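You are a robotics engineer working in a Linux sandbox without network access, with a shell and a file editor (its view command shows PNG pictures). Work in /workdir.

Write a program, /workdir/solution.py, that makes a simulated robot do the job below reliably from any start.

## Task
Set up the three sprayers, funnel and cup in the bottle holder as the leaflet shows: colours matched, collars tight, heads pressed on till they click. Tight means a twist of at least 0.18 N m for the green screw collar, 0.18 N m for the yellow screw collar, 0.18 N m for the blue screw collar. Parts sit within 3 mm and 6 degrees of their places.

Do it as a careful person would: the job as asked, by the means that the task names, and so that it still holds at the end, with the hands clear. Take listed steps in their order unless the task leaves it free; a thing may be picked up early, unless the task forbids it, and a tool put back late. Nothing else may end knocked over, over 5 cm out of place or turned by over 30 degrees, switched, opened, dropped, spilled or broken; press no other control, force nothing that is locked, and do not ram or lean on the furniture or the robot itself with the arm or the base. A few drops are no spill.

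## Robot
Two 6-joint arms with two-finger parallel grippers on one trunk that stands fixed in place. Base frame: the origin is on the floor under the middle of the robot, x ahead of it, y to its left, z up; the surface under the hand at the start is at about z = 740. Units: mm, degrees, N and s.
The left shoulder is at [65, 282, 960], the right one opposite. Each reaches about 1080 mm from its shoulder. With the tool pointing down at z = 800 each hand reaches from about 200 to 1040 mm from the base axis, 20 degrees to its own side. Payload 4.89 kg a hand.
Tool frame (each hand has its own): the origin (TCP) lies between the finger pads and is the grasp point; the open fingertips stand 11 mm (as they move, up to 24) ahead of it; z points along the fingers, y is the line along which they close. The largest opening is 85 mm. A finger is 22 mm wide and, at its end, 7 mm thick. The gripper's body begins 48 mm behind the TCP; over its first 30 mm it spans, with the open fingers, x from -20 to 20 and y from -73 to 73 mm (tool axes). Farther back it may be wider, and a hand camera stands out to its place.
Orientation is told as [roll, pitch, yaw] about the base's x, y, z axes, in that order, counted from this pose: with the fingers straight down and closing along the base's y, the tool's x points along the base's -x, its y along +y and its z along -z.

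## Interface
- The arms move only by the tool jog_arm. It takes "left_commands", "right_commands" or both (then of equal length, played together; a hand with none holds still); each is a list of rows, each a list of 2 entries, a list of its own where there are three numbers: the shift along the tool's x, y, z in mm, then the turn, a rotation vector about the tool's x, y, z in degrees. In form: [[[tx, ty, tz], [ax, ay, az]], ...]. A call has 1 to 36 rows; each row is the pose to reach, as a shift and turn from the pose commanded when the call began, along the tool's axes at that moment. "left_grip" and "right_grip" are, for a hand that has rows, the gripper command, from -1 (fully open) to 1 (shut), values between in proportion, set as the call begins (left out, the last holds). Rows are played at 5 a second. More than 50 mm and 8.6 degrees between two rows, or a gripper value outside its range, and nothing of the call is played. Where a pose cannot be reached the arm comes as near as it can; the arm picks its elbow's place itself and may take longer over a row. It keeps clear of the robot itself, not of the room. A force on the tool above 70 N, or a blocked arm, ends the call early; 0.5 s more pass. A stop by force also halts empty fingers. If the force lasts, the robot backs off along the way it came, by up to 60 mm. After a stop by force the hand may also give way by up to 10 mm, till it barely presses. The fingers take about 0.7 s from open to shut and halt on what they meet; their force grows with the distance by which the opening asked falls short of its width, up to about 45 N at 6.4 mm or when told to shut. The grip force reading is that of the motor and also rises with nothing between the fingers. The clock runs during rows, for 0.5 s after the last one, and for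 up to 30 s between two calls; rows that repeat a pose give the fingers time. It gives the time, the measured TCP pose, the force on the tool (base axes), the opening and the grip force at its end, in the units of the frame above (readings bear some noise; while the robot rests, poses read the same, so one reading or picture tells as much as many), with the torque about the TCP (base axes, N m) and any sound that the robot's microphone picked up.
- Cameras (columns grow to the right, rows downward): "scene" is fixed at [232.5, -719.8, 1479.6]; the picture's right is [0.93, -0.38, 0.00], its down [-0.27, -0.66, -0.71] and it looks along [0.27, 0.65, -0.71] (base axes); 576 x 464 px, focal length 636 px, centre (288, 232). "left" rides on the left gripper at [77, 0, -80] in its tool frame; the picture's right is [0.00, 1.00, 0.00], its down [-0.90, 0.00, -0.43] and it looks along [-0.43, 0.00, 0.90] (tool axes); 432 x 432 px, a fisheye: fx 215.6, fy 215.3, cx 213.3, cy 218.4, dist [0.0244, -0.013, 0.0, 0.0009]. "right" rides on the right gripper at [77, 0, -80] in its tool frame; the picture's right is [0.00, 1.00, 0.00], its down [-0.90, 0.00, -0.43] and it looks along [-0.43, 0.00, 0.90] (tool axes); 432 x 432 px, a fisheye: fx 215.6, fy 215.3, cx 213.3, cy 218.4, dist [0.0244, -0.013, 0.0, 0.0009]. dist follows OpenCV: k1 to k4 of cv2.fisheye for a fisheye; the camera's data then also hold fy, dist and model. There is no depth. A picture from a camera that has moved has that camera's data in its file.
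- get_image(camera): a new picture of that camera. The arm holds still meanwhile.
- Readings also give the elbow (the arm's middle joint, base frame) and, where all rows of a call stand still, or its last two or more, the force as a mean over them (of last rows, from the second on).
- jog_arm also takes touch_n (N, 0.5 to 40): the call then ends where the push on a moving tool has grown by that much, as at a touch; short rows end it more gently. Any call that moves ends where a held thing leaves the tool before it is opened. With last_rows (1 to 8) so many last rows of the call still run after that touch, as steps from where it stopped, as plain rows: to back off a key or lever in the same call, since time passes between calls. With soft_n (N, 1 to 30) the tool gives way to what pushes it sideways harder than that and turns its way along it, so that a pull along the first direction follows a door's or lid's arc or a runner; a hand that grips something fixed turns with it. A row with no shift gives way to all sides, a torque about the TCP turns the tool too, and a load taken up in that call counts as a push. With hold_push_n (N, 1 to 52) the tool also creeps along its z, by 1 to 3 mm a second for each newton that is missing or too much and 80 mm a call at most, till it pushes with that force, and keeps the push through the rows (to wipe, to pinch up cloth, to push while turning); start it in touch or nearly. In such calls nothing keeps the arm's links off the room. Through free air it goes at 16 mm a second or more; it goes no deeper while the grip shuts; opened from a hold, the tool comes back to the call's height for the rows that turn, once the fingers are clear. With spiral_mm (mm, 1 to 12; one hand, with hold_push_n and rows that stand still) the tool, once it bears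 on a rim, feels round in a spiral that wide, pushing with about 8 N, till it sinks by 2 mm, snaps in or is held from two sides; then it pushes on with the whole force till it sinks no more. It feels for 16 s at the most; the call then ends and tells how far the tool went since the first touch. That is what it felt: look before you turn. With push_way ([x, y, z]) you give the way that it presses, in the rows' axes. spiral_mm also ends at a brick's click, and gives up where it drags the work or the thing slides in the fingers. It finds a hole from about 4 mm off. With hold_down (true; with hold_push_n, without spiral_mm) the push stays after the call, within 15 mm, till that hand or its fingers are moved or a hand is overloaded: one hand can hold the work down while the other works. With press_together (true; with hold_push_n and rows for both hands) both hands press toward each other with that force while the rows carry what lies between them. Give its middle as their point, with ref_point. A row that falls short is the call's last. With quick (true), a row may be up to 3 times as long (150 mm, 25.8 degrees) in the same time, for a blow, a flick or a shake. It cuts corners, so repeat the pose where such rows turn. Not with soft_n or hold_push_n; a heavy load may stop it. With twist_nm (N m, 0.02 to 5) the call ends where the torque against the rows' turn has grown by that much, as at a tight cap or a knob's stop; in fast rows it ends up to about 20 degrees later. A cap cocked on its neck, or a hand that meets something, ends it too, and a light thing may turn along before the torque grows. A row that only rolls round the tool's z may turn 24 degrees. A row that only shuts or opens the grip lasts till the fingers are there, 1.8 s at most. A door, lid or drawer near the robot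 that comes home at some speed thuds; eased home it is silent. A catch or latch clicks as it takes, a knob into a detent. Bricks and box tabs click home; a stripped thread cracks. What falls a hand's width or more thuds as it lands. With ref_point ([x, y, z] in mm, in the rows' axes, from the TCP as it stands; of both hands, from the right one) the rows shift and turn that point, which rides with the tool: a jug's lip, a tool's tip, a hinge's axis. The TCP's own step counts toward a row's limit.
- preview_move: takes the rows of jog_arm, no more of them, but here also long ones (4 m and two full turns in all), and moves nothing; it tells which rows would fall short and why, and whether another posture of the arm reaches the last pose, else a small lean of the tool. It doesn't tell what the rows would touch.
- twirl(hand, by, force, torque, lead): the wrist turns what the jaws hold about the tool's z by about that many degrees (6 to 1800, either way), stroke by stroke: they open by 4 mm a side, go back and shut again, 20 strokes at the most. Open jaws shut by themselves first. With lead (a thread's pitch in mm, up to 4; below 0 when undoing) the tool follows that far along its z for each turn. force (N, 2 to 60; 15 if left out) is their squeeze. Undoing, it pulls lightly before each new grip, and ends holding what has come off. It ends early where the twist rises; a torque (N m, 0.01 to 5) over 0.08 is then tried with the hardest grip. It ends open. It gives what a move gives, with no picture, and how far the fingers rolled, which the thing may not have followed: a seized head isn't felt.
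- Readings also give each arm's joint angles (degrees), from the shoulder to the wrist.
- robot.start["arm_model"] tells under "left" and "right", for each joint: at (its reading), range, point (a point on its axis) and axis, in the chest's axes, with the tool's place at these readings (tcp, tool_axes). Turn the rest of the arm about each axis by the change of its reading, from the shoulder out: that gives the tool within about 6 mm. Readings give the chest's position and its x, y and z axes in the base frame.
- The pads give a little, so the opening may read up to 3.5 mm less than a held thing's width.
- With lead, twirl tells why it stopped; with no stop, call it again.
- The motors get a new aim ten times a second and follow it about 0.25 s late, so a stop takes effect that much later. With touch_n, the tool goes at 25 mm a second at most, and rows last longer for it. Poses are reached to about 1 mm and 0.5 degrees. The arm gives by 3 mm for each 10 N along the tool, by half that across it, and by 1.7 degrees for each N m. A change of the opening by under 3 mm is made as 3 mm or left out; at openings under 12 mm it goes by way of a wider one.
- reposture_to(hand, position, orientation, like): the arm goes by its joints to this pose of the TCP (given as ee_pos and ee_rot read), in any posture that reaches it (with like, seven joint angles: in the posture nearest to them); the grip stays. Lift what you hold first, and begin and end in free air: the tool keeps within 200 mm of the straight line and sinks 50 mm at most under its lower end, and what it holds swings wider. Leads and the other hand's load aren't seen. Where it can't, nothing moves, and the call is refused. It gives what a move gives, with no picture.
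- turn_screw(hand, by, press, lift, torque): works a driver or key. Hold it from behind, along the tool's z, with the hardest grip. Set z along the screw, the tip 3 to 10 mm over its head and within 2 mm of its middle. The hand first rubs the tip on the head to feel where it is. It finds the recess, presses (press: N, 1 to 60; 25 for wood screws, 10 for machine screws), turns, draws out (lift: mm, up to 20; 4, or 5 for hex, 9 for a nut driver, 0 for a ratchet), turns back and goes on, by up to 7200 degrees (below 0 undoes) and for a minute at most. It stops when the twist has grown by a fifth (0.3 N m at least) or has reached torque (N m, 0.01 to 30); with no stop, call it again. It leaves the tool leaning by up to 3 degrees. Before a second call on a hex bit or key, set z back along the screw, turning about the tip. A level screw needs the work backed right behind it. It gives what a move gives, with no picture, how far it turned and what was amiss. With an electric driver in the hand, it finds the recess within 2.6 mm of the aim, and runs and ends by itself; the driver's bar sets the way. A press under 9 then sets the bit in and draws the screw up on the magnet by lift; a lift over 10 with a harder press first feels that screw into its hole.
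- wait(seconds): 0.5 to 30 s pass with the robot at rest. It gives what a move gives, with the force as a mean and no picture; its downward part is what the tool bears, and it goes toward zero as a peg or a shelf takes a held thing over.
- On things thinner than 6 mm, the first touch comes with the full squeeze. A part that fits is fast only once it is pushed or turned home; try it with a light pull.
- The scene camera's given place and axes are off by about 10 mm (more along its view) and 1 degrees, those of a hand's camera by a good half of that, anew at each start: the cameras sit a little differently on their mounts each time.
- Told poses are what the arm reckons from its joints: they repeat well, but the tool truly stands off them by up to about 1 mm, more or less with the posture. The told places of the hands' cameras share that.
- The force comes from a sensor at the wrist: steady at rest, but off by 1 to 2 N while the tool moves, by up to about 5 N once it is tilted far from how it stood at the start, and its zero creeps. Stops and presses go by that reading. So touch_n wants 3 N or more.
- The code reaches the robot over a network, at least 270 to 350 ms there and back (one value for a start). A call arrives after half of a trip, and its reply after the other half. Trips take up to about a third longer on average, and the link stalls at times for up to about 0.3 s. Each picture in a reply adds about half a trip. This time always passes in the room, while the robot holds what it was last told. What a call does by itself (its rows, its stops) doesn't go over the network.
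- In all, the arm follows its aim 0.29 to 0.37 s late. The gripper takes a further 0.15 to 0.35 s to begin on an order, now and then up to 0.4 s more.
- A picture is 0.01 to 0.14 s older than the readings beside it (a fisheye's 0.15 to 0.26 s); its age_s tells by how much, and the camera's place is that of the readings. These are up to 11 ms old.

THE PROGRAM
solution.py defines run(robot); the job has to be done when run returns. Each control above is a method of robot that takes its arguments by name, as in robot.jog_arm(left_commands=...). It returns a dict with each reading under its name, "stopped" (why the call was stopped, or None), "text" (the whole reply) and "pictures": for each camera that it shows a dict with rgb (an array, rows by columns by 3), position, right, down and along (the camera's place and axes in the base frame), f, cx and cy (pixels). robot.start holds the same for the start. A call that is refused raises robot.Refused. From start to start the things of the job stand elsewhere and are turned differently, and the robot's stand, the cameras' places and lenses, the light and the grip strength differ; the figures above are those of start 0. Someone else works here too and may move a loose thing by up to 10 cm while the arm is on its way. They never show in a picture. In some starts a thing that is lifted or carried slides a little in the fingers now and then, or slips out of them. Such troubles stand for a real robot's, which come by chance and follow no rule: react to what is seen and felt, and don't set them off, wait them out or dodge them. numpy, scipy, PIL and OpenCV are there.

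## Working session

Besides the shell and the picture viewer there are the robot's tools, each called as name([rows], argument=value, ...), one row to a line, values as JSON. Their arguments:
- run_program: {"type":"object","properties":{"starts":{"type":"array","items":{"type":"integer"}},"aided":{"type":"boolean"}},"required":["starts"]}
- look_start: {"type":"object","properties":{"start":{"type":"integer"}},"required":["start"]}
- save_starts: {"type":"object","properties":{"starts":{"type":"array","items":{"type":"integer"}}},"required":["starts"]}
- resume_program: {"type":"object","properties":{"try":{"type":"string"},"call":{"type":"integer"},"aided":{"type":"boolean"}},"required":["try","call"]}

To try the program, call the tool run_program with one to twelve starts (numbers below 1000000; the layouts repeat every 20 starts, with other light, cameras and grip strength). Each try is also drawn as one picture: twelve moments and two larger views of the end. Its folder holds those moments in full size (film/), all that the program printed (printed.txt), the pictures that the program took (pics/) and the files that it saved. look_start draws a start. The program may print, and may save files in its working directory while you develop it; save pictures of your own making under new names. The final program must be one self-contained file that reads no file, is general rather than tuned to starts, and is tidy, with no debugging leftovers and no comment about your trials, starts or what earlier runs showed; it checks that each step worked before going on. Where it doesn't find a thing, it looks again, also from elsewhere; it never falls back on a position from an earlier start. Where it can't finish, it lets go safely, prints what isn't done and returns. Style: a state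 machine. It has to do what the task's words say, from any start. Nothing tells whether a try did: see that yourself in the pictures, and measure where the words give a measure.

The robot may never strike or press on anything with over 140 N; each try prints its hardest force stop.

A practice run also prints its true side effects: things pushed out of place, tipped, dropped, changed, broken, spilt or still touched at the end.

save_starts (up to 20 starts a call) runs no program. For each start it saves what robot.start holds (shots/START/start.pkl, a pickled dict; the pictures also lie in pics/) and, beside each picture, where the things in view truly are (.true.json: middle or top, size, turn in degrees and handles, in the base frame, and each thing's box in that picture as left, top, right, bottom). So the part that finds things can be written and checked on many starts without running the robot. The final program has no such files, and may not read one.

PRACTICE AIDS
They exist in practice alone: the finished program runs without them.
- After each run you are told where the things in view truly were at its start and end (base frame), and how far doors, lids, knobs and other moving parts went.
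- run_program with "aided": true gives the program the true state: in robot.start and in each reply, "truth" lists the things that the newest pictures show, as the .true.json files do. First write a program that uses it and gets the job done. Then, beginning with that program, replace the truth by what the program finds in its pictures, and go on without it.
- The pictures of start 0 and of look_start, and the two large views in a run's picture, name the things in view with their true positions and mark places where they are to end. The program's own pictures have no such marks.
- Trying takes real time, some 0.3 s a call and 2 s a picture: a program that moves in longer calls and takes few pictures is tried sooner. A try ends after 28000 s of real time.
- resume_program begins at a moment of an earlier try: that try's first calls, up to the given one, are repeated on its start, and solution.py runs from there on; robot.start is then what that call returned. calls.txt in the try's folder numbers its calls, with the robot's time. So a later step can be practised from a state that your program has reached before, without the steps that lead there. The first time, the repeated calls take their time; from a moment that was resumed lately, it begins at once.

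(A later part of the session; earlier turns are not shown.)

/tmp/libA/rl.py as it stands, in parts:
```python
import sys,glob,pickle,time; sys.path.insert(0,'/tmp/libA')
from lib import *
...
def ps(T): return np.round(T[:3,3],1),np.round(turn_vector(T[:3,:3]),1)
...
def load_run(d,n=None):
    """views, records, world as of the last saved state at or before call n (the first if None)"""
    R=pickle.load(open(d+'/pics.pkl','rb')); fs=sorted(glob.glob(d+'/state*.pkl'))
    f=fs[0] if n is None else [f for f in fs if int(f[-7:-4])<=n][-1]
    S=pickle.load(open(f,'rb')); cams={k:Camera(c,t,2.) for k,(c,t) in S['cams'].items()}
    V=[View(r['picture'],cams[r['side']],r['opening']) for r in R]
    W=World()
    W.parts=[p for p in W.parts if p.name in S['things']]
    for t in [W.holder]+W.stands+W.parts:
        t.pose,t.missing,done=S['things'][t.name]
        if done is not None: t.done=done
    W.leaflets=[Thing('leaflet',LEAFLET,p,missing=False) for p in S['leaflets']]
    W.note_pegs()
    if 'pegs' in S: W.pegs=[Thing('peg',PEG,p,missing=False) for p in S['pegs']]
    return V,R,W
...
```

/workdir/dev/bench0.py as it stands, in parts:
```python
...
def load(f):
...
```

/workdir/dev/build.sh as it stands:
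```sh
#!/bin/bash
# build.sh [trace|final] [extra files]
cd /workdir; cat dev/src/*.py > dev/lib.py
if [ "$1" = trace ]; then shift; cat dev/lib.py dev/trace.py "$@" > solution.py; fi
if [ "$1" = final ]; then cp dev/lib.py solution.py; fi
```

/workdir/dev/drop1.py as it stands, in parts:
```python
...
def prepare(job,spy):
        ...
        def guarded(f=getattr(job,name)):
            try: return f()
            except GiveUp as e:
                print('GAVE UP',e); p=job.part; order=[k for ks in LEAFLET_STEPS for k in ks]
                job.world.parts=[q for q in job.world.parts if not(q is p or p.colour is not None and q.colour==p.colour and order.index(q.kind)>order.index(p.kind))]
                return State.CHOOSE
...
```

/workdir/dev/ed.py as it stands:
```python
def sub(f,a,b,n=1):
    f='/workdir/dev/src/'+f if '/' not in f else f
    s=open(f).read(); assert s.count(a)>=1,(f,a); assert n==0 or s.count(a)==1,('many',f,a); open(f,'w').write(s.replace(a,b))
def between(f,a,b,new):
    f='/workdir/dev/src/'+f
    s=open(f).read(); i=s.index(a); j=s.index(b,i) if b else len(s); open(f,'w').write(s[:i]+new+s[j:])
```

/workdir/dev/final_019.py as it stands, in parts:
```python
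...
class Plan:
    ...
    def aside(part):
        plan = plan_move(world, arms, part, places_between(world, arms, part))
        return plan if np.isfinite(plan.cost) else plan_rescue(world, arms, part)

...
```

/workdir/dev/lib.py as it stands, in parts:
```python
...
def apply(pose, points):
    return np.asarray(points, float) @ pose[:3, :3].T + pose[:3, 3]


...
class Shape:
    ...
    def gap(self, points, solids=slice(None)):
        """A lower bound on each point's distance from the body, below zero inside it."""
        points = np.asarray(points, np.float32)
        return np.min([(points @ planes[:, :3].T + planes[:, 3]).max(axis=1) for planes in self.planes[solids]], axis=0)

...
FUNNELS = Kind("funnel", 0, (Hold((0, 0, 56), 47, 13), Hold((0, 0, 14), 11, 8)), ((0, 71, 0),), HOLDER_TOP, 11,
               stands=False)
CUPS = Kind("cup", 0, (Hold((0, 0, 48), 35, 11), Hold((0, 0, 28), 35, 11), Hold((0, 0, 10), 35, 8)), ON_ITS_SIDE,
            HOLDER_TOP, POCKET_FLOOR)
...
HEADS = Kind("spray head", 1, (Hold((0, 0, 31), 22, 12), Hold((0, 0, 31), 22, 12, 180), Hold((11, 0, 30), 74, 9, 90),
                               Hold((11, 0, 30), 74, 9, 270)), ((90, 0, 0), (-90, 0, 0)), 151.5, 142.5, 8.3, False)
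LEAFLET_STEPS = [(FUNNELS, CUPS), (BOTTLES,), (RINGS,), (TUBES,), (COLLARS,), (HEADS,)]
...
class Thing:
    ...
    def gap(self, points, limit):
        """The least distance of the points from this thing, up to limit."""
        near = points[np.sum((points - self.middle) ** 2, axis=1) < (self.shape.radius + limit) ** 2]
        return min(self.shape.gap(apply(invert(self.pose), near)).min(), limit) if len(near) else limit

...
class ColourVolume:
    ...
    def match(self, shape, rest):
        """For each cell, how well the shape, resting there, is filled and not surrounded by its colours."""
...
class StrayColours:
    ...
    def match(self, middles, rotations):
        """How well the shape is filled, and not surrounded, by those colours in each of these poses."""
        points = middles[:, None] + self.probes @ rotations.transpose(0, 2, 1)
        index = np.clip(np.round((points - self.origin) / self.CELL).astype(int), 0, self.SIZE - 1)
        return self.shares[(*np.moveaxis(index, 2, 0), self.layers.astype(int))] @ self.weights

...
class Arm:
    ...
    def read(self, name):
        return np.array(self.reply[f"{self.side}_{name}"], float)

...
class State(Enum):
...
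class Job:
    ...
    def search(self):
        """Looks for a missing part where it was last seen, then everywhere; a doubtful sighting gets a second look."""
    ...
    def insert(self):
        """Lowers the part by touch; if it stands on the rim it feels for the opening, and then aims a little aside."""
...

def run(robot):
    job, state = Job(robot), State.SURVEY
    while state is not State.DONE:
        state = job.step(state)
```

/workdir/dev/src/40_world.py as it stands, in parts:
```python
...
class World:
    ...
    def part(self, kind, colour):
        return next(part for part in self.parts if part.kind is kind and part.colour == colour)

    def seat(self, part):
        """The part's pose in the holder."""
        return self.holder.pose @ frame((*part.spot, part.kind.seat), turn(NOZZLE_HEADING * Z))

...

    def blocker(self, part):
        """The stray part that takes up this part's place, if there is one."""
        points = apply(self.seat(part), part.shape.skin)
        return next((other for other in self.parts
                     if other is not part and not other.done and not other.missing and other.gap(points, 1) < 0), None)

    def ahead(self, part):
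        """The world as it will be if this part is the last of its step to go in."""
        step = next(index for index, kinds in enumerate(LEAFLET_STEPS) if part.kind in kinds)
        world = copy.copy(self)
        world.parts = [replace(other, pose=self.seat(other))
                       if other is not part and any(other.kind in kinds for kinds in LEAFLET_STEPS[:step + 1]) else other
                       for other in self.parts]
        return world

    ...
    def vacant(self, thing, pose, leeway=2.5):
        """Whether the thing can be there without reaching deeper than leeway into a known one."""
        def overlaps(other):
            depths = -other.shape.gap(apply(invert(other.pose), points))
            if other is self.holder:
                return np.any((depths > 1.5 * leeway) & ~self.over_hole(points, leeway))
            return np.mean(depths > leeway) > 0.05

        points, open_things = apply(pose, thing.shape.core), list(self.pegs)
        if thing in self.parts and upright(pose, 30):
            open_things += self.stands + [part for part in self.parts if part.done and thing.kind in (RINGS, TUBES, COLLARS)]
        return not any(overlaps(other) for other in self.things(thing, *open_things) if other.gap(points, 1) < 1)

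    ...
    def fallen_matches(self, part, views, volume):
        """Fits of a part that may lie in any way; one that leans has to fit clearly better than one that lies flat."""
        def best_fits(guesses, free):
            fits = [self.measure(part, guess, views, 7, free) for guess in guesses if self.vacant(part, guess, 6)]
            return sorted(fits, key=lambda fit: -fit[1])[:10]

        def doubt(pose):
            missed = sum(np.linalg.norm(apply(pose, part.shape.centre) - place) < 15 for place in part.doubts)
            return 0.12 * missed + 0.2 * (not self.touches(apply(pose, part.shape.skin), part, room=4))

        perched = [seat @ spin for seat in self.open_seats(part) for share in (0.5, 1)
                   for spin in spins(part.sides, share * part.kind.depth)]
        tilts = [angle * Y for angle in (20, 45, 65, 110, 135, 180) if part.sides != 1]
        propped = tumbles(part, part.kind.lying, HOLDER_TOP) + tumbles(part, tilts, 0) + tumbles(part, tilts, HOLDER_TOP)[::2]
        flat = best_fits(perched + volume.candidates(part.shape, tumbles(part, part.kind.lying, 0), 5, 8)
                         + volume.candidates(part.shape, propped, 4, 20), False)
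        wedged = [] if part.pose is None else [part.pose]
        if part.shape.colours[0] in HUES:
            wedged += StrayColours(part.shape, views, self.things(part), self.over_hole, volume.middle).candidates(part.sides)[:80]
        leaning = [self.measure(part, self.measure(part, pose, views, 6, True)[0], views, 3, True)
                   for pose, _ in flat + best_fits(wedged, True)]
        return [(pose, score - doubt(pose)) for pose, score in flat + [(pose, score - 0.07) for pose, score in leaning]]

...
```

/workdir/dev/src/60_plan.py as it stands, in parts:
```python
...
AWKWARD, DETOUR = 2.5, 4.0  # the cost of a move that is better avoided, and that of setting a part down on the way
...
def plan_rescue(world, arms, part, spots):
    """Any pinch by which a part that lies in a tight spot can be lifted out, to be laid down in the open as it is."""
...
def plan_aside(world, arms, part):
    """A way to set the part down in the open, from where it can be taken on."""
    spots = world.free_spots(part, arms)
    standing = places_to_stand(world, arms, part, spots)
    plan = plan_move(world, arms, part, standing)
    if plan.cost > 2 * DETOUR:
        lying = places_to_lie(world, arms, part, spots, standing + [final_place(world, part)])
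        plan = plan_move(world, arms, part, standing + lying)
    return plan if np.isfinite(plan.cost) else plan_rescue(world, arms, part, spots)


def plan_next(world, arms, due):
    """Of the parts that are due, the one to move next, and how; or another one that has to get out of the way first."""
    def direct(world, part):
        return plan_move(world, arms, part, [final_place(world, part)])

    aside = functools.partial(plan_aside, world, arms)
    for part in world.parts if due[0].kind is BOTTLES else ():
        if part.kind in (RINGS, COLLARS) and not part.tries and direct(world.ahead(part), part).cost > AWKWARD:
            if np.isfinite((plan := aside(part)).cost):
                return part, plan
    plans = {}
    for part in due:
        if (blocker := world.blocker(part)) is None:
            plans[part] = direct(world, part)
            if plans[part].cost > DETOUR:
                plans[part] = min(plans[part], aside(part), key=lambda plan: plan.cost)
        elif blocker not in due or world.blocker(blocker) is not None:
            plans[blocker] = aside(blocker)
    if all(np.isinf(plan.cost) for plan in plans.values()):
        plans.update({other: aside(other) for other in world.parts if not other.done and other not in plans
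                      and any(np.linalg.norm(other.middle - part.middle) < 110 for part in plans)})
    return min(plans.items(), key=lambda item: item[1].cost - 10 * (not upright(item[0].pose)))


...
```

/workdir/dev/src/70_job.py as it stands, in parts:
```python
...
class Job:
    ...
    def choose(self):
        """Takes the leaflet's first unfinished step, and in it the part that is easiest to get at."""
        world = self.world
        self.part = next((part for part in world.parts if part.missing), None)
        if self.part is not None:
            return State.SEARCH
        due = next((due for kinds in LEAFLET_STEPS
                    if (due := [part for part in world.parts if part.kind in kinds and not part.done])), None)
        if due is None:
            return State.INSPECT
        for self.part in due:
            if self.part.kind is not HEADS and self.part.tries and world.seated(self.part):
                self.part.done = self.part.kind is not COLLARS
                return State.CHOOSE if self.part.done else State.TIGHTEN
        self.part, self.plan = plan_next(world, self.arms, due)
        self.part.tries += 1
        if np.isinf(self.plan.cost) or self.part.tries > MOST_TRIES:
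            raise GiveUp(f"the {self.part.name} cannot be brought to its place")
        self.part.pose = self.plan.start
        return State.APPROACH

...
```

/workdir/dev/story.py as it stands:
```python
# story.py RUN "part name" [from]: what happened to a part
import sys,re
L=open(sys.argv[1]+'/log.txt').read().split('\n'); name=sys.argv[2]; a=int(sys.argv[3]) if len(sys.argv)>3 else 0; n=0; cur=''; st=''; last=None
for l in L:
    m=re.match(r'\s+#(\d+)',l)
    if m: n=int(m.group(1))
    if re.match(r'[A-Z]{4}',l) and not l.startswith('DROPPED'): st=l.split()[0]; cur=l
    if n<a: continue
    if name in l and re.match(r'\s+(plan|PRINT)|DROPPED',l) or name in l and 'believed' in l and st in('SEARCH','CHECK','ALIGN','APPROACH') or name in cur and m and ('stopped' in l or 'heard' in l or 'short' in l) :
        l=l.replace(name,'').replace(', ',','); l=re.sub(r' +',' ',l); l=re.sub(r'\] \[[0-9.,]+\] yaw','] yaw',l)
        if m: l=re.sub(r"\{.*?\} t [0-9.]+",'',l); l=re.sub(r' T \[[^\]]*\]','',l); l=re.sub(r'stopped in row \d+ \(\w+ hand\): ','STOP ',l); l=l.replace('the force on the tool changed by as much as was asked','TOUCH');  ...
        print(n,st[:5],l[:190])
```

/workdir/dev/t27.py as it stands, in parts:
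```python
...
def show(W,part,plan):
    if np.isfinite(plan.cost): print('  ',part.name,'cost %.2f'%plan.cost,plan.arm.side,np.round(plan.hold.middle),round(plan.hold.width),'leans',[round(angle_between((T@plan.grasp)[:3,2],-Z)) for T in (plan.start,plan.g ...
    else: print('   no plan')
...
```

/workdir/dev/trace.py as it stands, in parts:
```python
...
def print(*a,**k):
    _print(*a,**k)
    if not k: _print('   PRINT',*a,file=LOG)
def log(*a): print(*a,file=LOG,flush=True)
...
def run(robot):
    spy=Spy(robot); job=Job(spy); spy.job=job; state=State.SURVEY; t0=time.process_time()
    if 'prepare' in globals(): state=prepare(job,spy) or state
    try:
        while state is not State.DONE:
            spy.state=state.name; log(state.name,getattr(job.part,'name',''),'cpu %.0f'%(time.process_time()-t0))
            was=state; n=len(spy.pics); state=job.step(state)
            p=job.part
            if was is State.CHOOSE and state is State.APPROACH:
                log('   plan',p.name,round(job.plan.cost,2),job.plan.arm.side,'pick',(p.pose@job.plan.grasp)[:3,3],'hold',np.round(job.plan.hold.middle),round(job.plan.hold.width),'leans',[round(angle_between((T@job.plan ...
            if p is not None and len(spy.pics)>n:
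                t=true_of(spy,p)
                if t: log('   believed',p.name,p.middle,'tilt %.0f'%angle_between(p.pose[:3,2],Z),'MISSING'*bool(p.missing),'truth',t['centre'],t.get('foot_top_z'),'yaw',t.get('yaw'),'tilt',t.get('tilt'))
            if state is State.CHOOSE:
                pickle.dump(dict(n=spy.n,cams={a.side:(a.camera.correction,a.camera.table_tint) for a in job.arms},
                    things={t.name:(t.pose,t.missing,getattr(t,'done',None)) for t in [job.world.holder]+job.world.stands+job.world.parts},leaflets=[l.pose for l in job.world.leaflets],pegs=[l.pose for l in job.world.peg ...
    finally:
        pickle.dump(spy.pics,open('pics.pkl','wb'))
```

View /workdir/v/a.png

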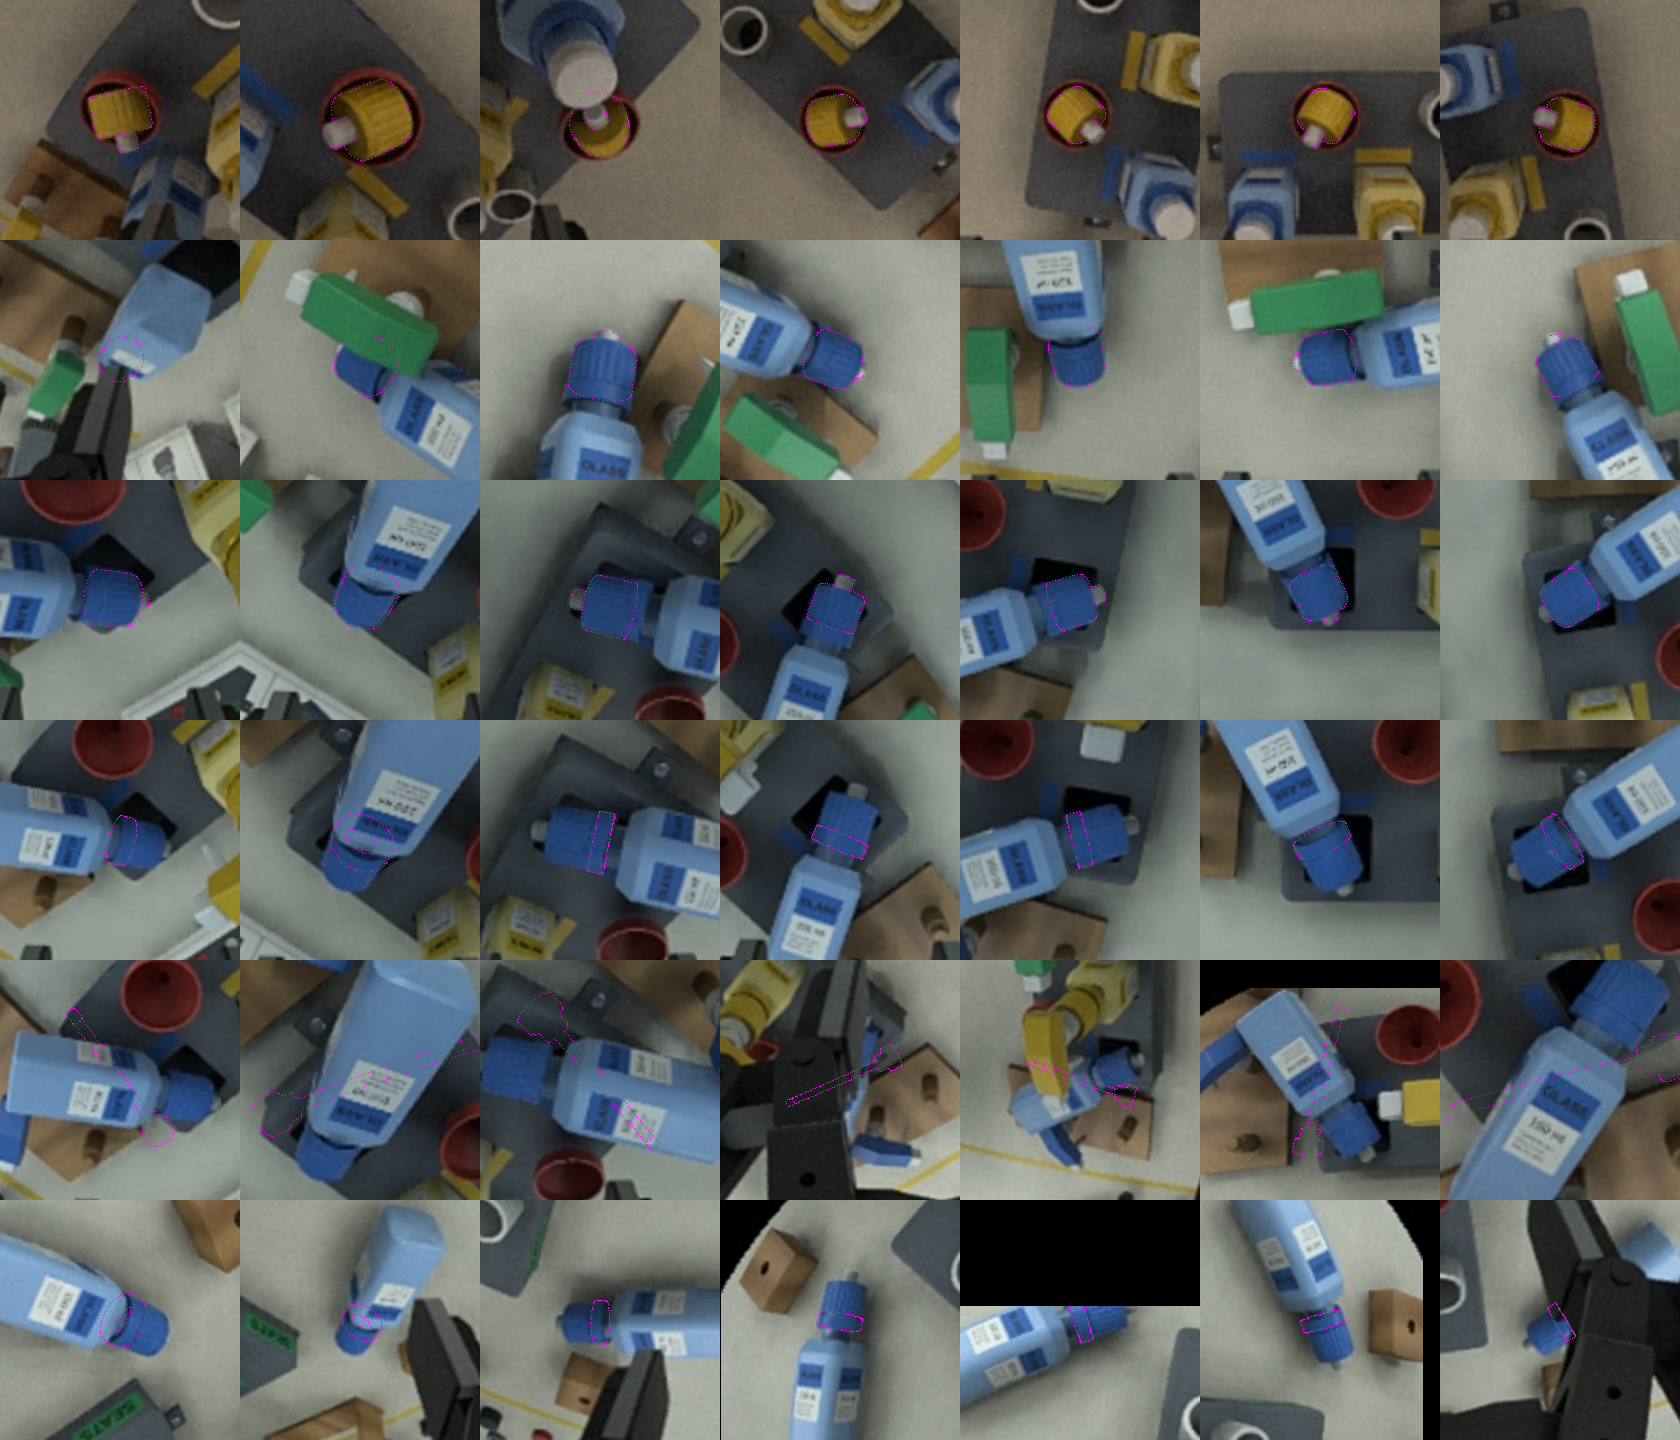

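```bash
cd /workdir/dev; export OMP_NUM_THREADS=1; python - <<'E'
from ed import *
sub('40_world.py','''        tilts = [angle * Y for angle in (20, 45, 65, 110, 135, 180) if part.sides != 1]
''','''        tilts = [angle * Y for angle in ((174,) if part.kind is HEADS else (20, 45, 65, 110, 135, 180))]
''')
sub('40_world.py','''        points, open_things = apply(pose, thing.shape.core), list(self.pegs)
''','''        points = apply(pose, thing.shape.core)
        open_things = self.pegs + [part for part in self.parts if part.kind is FUNNELS and part.done]
''')
E
bash build.sh; python - <<'E'
import glob,re,numpy as np,collections
out=collections.defaultdict(list)
for f in glob.glob('../runs/01[3458]_*/log.txt')+glob.glob('../runs/021_*/log.txt'):
    L=open(f).read().split('\n'); F0=None; last=None; st=''
    for l in L:
        if re.match(r'[A-Z]{4}',l):
            st=l.split()[0]
            if st=='RELEASE' and last is not None and F0 is not None:
                out[(l.split(' cpu')[0].split()[-1],'spiral' in last[1])].append(np.hypot(*(last[0]-F0)[:2]))
        m=re.search(r' F \[([^\]]*)\]',l)
        if m:
            F=np.array(eval(m.group(1))); last=(F,l)
            if st=='CARRY': F0=F
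for k,v in sorted(out.items()): print(k,len(v),np.round(np.percentile(v,[50,90,99,100]),1))
E
(python t21.py ../runs/021_start3 1 42 > /tmp/a1.txt 2>&1 &); timeout 560 python t21.py ../runs/021_start12 2 42; cat /tmp/a1.txt
```

```text
('bottle', False) 90 [0.4 1.  1.7 2.1]
('bottle', True) 50 [0.6 2.  7.9 8.6]
('collar', False) 89 [0.5 0.9 1.2 1.3]
('collar', True) 22 [4.6 8.1 9.2 9.4]
('cup', False) 39 [0.6 1.  1.3 1.4]
('cup', True) 3 [1.3 2.7 3.  3. ]
('funnel', False) 37 [0.8 1.8 3.3 3.7]
('funnel', True) 6 [0.6 2.3 2.4 2.4]
('head', False) 127 [ 0.5  1.1  1.5 13.8]
('head', True) 3 [4.7 5.6 5.8 5.8]
('ring', False) 117 [0.5 1.  1.3 1.6]
('ring', True) 1 [1.2 1.2 1.2 1.2]
('tube', False) 107 [0.5 1.  1.4 1.6]
dip tube [ -84. -123.] 0 tilt 86 head -42 rescue 15.2 2s [ 0  0 30] 6 2
spray head [  6. 204.] 0 tilt 90 head -48 rescue 13.7 3s [11  0 30] 74 0
dip tube [ 87. 156.] 0 tilt 86 head -33 rescue 14.3 1s [  0   0 118] 24 2
spray head [-33. 206.] 0 tilt 90 head 75 rescue 13.8 3s [11  0 30] 74 0
screw collar [-12. 156.] 0 tilt 90 head -143 rescue 16.2 4s [ 1.  1. 13.] 39 0
dip tube [-15. -58.] 40.0 tilt 86 head 8 inf inf 18s
spray head [ 54. 190.] 0 tilt 90 head -76 rescue 13.7 3s [11  0 30] 74 0
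spray head [103. 138.] 0 tilt 90 head 177 rescue 13.9 2s [11  0 30] 74 0
dip tube [119. 243.] 0 tilt 86 head 40 rescue 15.3 2s [ 0  0 30] 6 2
spray head [101. 226.] 0 tilt 90 head 55 rescue 14.2 3s [11  0 30] 74 6
neck ring {'ok': 6}
dip tube {'rescue': 3, 'ok': 2, 'inf': 1}
screw collar {'rescue': 1, 'ok': 11}
spray head {'rescue': 5, 'ok': 1}
funnel {'ok': 6}
bottle {'ok': 6}
spray head [ 46. 182.] 0 tilt 90 head -49 rescue 17.3 5s [11  0 30] 74 36
dip tube [  91. -129.] 0 tilt 86 head 29 rescue 14.1 1s [  0   0 118] 24 2
spray head [-104.  127.] 0 tilt 90 head -119 rescue 16.3 5s [ 7.  0. 21.] 42 0
dip tube [-52. 216.] 0 tilt 86 head 140 rescue 15.2 2s [ 0  0 85] 6 2
screw collar [15. 46.] 40.0 tilt 90 head -172 rescue 19.7 5s [ 7.  8. 17.] 34 0
spray head [131.  56.] 0 tilt 90 head -171 rescue 13.9 3s [11  0 30] 74 0
dip tube [  6. 239.] 0 tilt 86 head 114 rescue 15.4 3s [ 0  0 30] 6 2
spray head [109.  -8.] 0 tilt 90 head 120 rescue 16.5 6s [15. -0. 21.] 42 0
dip tube [118.  43.] 0 tilt 86 head 109 rescue 15.2 3s [ 0  0 85] 6 2
screw collar [51. 39.] 40.0 tilt 0 head 0 rescue 16.7 14s [ 5.  3. 22.] 33 0
```

```bash
cd /workdir/dev; export OMP_NUM_THREADS=1; python - <<'E'
from ed import *
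between('40_world.py','    def blocker(self, part):','    def ahead(','''    def blocker(self, part):
        """The stray part that takes up this part's place, or has fallen right beside that of the funnel or the cup."""
        points, room = apply(self.seat(part), part.shape.skin), 18 * (part.kind in (FUNNELS, CUPS))
        return next((other for other in self.parts if other is not part and not other.done and not other.missing
                     and other.gap(points, 20) < (room if other.tries else 0)), None)

''')
sub('60_plan.py','''        plans.update({other: aside(other) for other in world.parts if not other.done and other not in plans
                      and any(np.linalg.norm(other.middle - part.middle) < 110 for part in plans)})
''','''        beside = [other for other in world.parts if other not in plans and (
            other.kind in (FUNNELS, CUPS) and world.blocker(other) in plans if other.done
            else any(np.linalg.norm(other.middle - part.middle) < 110 for part in plans))]
        plans.update({other: aside(other) for other in beside})
''')
sub('70_job.py','''        self.part.pose = self.plan.start
''','''        self.part.pose, self.part.done = self.plan.start, False
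''')
E
bash build.sh; cat > /tmp/q5.py <<'E'
from t27 import *
W,name=pickle.load(open('/workdir/dev/cache/case_021_start17_blue_neck_ring.pkl','rb'))
W0=W; W=World(); old={t.name:t for t in [W0.holder]+W0.stands+W0.parts}
for t in [W.holder]+W.stands+W.parts:
    t.pose,t.missing=old[t.name].pose,old[t.name].missing
    if t in W.parts: t.done,t.tries=old[t.name].done,old[t.name].tries
W.pegs,W.leaflets,W.clutter=W0.pegs,W0.leaflets,W0.clutter
part=[p for p in W.parts if p.name==name][0]
print(ps(part.pose))
for k in range(5):
    due=next(due for kinds in LEAFLET_STEPS if (due:=[p for p in W.parts if p.kind in kinds and not p.done]))
    if k==0: due=[part]
    p,plan=plan_next(W,arms,due); show(W,p,plan)
    if np.isinf(plan.cost): break
    p.pose=plan.goal; p.done=plan.place.final; p.tries+=1
E
PYTHONPATH=$PYTHONPATH:/workdir/dev python /tmp/q5.py;  python story.py ../runs/021_start16 "green screw collar" | cut -c1-170 | head -24; grep -i -A6 "side eff" ../runs/021_start8/printed.txt | head
```

```text
(array([747.9, -44.8, 781.7]), array([ 0.8, -0.3, 17.8]))
   funnel cost 9.71 right [ 0  0 56] 47 leans [36, 35] place 6.9 [ 495. -306.  745.] tilt 71 heading 60 60
   blue neck ring cost 5.54 right [0 0 6] 35 leans [1, 0] place 4.0 [430.  20. 739.] tilt 0 heading 30 0
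   funnel cost 2.91 right [ 0  0 56] 47 leans [47, 24] place 0.0 [713. -45. 751.] tilt 0 heading 30 -4
   blue neck ring cost 0.16 right [0 0 6] 35 leans [0, 0] place 0.0 [780. -90. 844.] tilt 0 heading 15 -4
   yellow dip tube cost 0.43 left [  0   0 118] 24 leans [0, 0] place 0.0 [780.  -0. 755.] tilt 0 heading -15 -4
196 CHOOS  plan 0.0 left pick [659.7 236.8 768.7] hold [ 0 0 14] 33 leans [0,0] place 0.0 [729.6 140. 864. ] tilt 0
198 APPRO  believed [659.7 236.8 757.9] tilt 0 truth [660.0,237.0,757.0] yaw 68.0 tilt 0
204 CARRY DROPPED 9/15 [729.7 139.4 890.3]
204 CARRY  PRINT The is not in the fingers.
277 SEARC  believed [693.6 474.6 756.6] tilt 90 truth [694.0,475.0,757.0] yaw -145.0 tilt 90
334 CHOOS  plan 88.63 left pick [691.5 477.5 771.1] hold [ 0 0 14] 33 leans [0,0] place 7.601527147277471 [392.4 300. 756.6] tilt 90
337 APPRO  believed [693.9 474.3 756.6] tilt 90 truth [694.0,475.0,757.0] yaw -145.0 tilt 90
338 GRIP  #338 jog_arm left 13  [691.4,477.1,779.8] [-0.3,0.2,-55.3] F [1.4,-0.1,2.2] op 48.7 STOP TOUCH
338 GRIP  PRINT The hand met something on its way to the .
347 SEARC  believed [696.5 477.1 756.6] tilt 90 truth [697.0,477.0,756.0] yaw -147.0 tilt 88
347 CHOOS  plan 88.63 left pick [694.5 480. 771.1] hold [ 0 0 14] 33 leans [0,0] place 7.601527147277471 [392.4 300. 756.6] tilt 90
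350 APPRO  believed [696.6 477. 756.6] tilt 90 truth [697.0,477.0,756.0] yaw -147.0 tilt 88
351 GRIP  #351 jog_arm left 13  [694.4,479.9,779.7] [0.0,-0.1,-53.8] F [2.1,-0.4,1.9] op 48.7 STOP TOUCH
351 GRIP  PRINT The hand met something on its way to the .
360 SEARC  believed [696.3 477.1 756.6] tilt 90 truth [697.0,477.0,756.0] yaw -147.0 tilt 88
360 CHOOS  plan 88.63 left pick [694.3 480.1 771. ] hold [ 0 0 14] 33 leans [0,0] place 7.601527147277471 [392.4 300. 756.6] tilt 90
363 APPRO  believed [696.8 477.2 756.6] tilt 90 truth [697.0,477.0,756.0] yaw -147.0 tilt 88
364 GRIP  #364 jog_arm left 14  [694.5,480.4,780.0] [-0.1,0.0,-53.3] F [1.3,-0.7,2.1] op 48.7 STOP TOUCH
364 GRIP  PRINT The hand met something on its way to the .
373 SEARC  believed [696.4 477. 756.7] tilt 90 truth [697.0,477.0,756.0] yaw -147.0 tilt 88
373 CHOOS  plan 88.21 left pick [693.6 481.3 771.1] hold [ 0 0 14] 33 leans [6,6] place 7.601527147277471 [392.4 300. 756.6] tilt 90
376 APPRO  believed [696.4 477.4 756.7] tilt 90 truth [697.0,477.0,756.0] yaw -147.0 tilt 88
377 GRIP  #377 jog_arm left 15  [694.1,481.6,780.6] [-0.1,-5.8,-55.5] F [0.7,-0.2,2.6] op 48.7 STOP TOUCH
377 GRIP  PRINT The hand met something on its way to the .
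```

```bash
cd /workdir/dev; python - <<'E'
from ed import *
sub('60_plan.py','''    return plan if np.isfinite(plan.cost) else plan_rescue(world, arms, part, spots)
''','''    return plan if plan.cost < 6 * DETOUR else min(plan, plan_rescue(world, arms, part, spots), key=lambda plan: plan.cost)
''')
E
bash build.sh; grep -n "DROPPED\|PRINT" ../runs/021_start8/log.txt | cut -c1-120; grep "stopped" ../runs/021_start8/log.txt | grep -v "changed by as much\|twist at\|sank and" | cut -c1-300; ls ../runs/021_start8/film
```

```text
398:DROPPED yellow screw collar 6/16 [672.5  27.1 883.8]
399:   PRINT The yellow screw collar is not in the fingers.
537:DROPPED yellow spray head 12/23 [716.8   7.3 961.2]
538:   PRINT The yellow spray head is not in the fingers.
594:DROPPED green spray head 15/26 [738.9  95.1 961.1]
595:   PRINT The green spray head is not in the fingers.
633:   PRINT The green spray head is not in the fingers.
1099:   PRINT GAVE UP the green spray head cannot be brought to its place
1106:   PRINT The yellow spray head is no longer where it was.
1206:   PRINT The sprayer set is complete.
   #371 jog_arm right 15 {} t 1258.3 [571.7, -168.7, 967.0] [-0.2, 0.3, 51.2] F [0.4, -0.3, -0.7] T [0.08, 0.06, -0.02] op 26.5 heard: thud | stopped in row 4 (right hand): the held thing left the tool; the commanded pose is now the measured one
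00_0s.png
01_58s.png
02_99s.png
03_211s.png
04_333s.png
05_579s.png
06_892s.png
07_1258s.png
08_1582s.png
09_1989s.png
10_2341s.png
11_2763s.png
```

View /workdir/runs/021_start8/film.png

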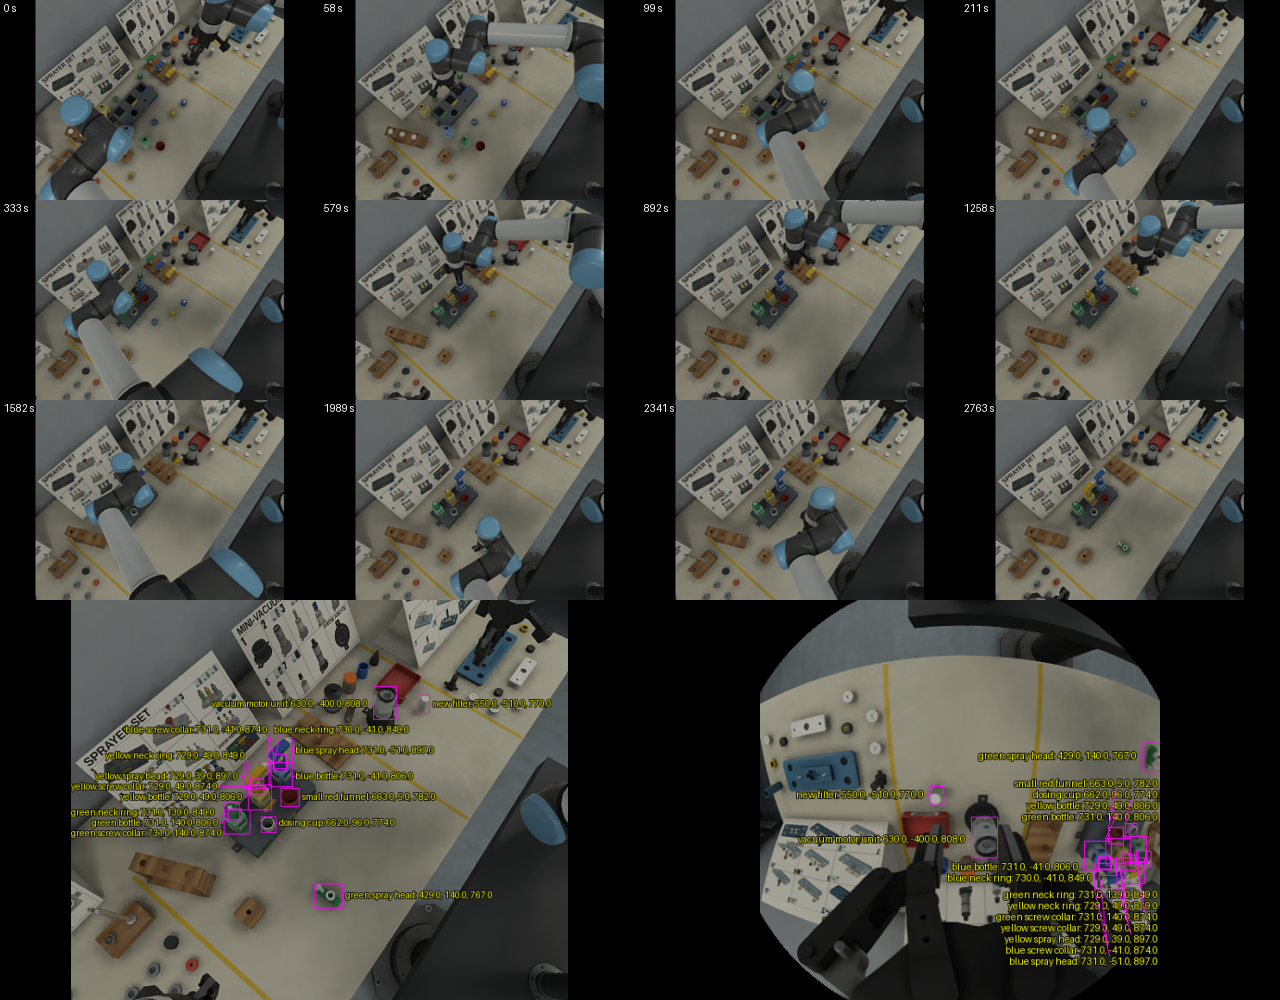

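```bash
cd /workdir; sed -i 's/^SEED=3/SEED=4/; s/^DROP_CHANCE=.*/DROP_CHANCE={FUNNELS:.25,CUPS:.25,BOTTLES:.17,RINGS:.2,TUBES:.3,COLLARS:.27,HEADS:.35}/' dev/drop1.py; sed -i "s/^                print('GAVE UP',e); p=job.part;/                print('GAVE UP',e); spy.n+=1000000; snapshot(job,spy); spy.n-=1000000; p=job.part;/" dev/drop1.py; python - <<'E'
import sys; sys.path.insert(0,'dev')
from ed import *
sub('/workdir/dev/trace.py','''            if state is State.CHOOSE:
                pickle.dump(dict(n=spy.n,cams={a.side:(a.camera.correction,a.camera.table_tint) for a in job.arms},
                    things={t.name:(t.pose,t.missing,getattr(t,'done',None)) for t in [job.world.holder]+job.world.stands+job.world.parts},leaflets=[l.pose for l in job.world.leaflets],pegs=[l.pose for l in job.world.pegs]),open('state%03d.pkl'%spy.n,'wb'))
''','''            if state is State.CHOOSE: snapshot(job,spy)
''')
sub('/workdir/dev/trace.py','def run(robot):','''def snapshot(job,spy):
    pickle.dump(dict(n=spy.n,cams={a.side:(a.camera.correction,a.camera.table_tint) for a in job.arms},
        things={t.name:(t.pose,t.missing,getattr(t,'done',None)) for t in [job.world.holder]+job.world.stands+job.world.parts},leaflets=[l.pose for l in job.world.leaflets],pegs=[l.pose for l in job.world.pegs]),open(('state%03d.pkl' if spy.n<1e6 else 'gaveup%03d.pkl')%(spy.n%1000000),'wb'))
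def run(robot):''')
sub('/workdir/dev/rl.py','''fs=sorted(glob.glob(d+'/state*.pkl'))
    f=fs[0] if n is None else [f for f in fs if int(f[-7:-4])<=n][-1]''','''num=lambda f:int(re.findall(r'(\\d+)\\.pkl',f)[0]); fs=sorted(glob.glob(d+'/state*.pkl'),key=num)
    f=fs[0] if n is None else ([f for f in fs if num(f)<=n]+glob.glob(d+'/gaveup%03d.pkl'%n))[-1]''')
sub('/workdir/dev/rl.py','import sys,glob','import re,sys,glob')
E
bash dev/build.sh trace dev/drop1.py; python -c "import ast;ast.parse(open('solution.py').read())"; python -m pyflakes dev/lib.py 2>&1 | head
```

```text
python3.13: No module named pyflakes
```

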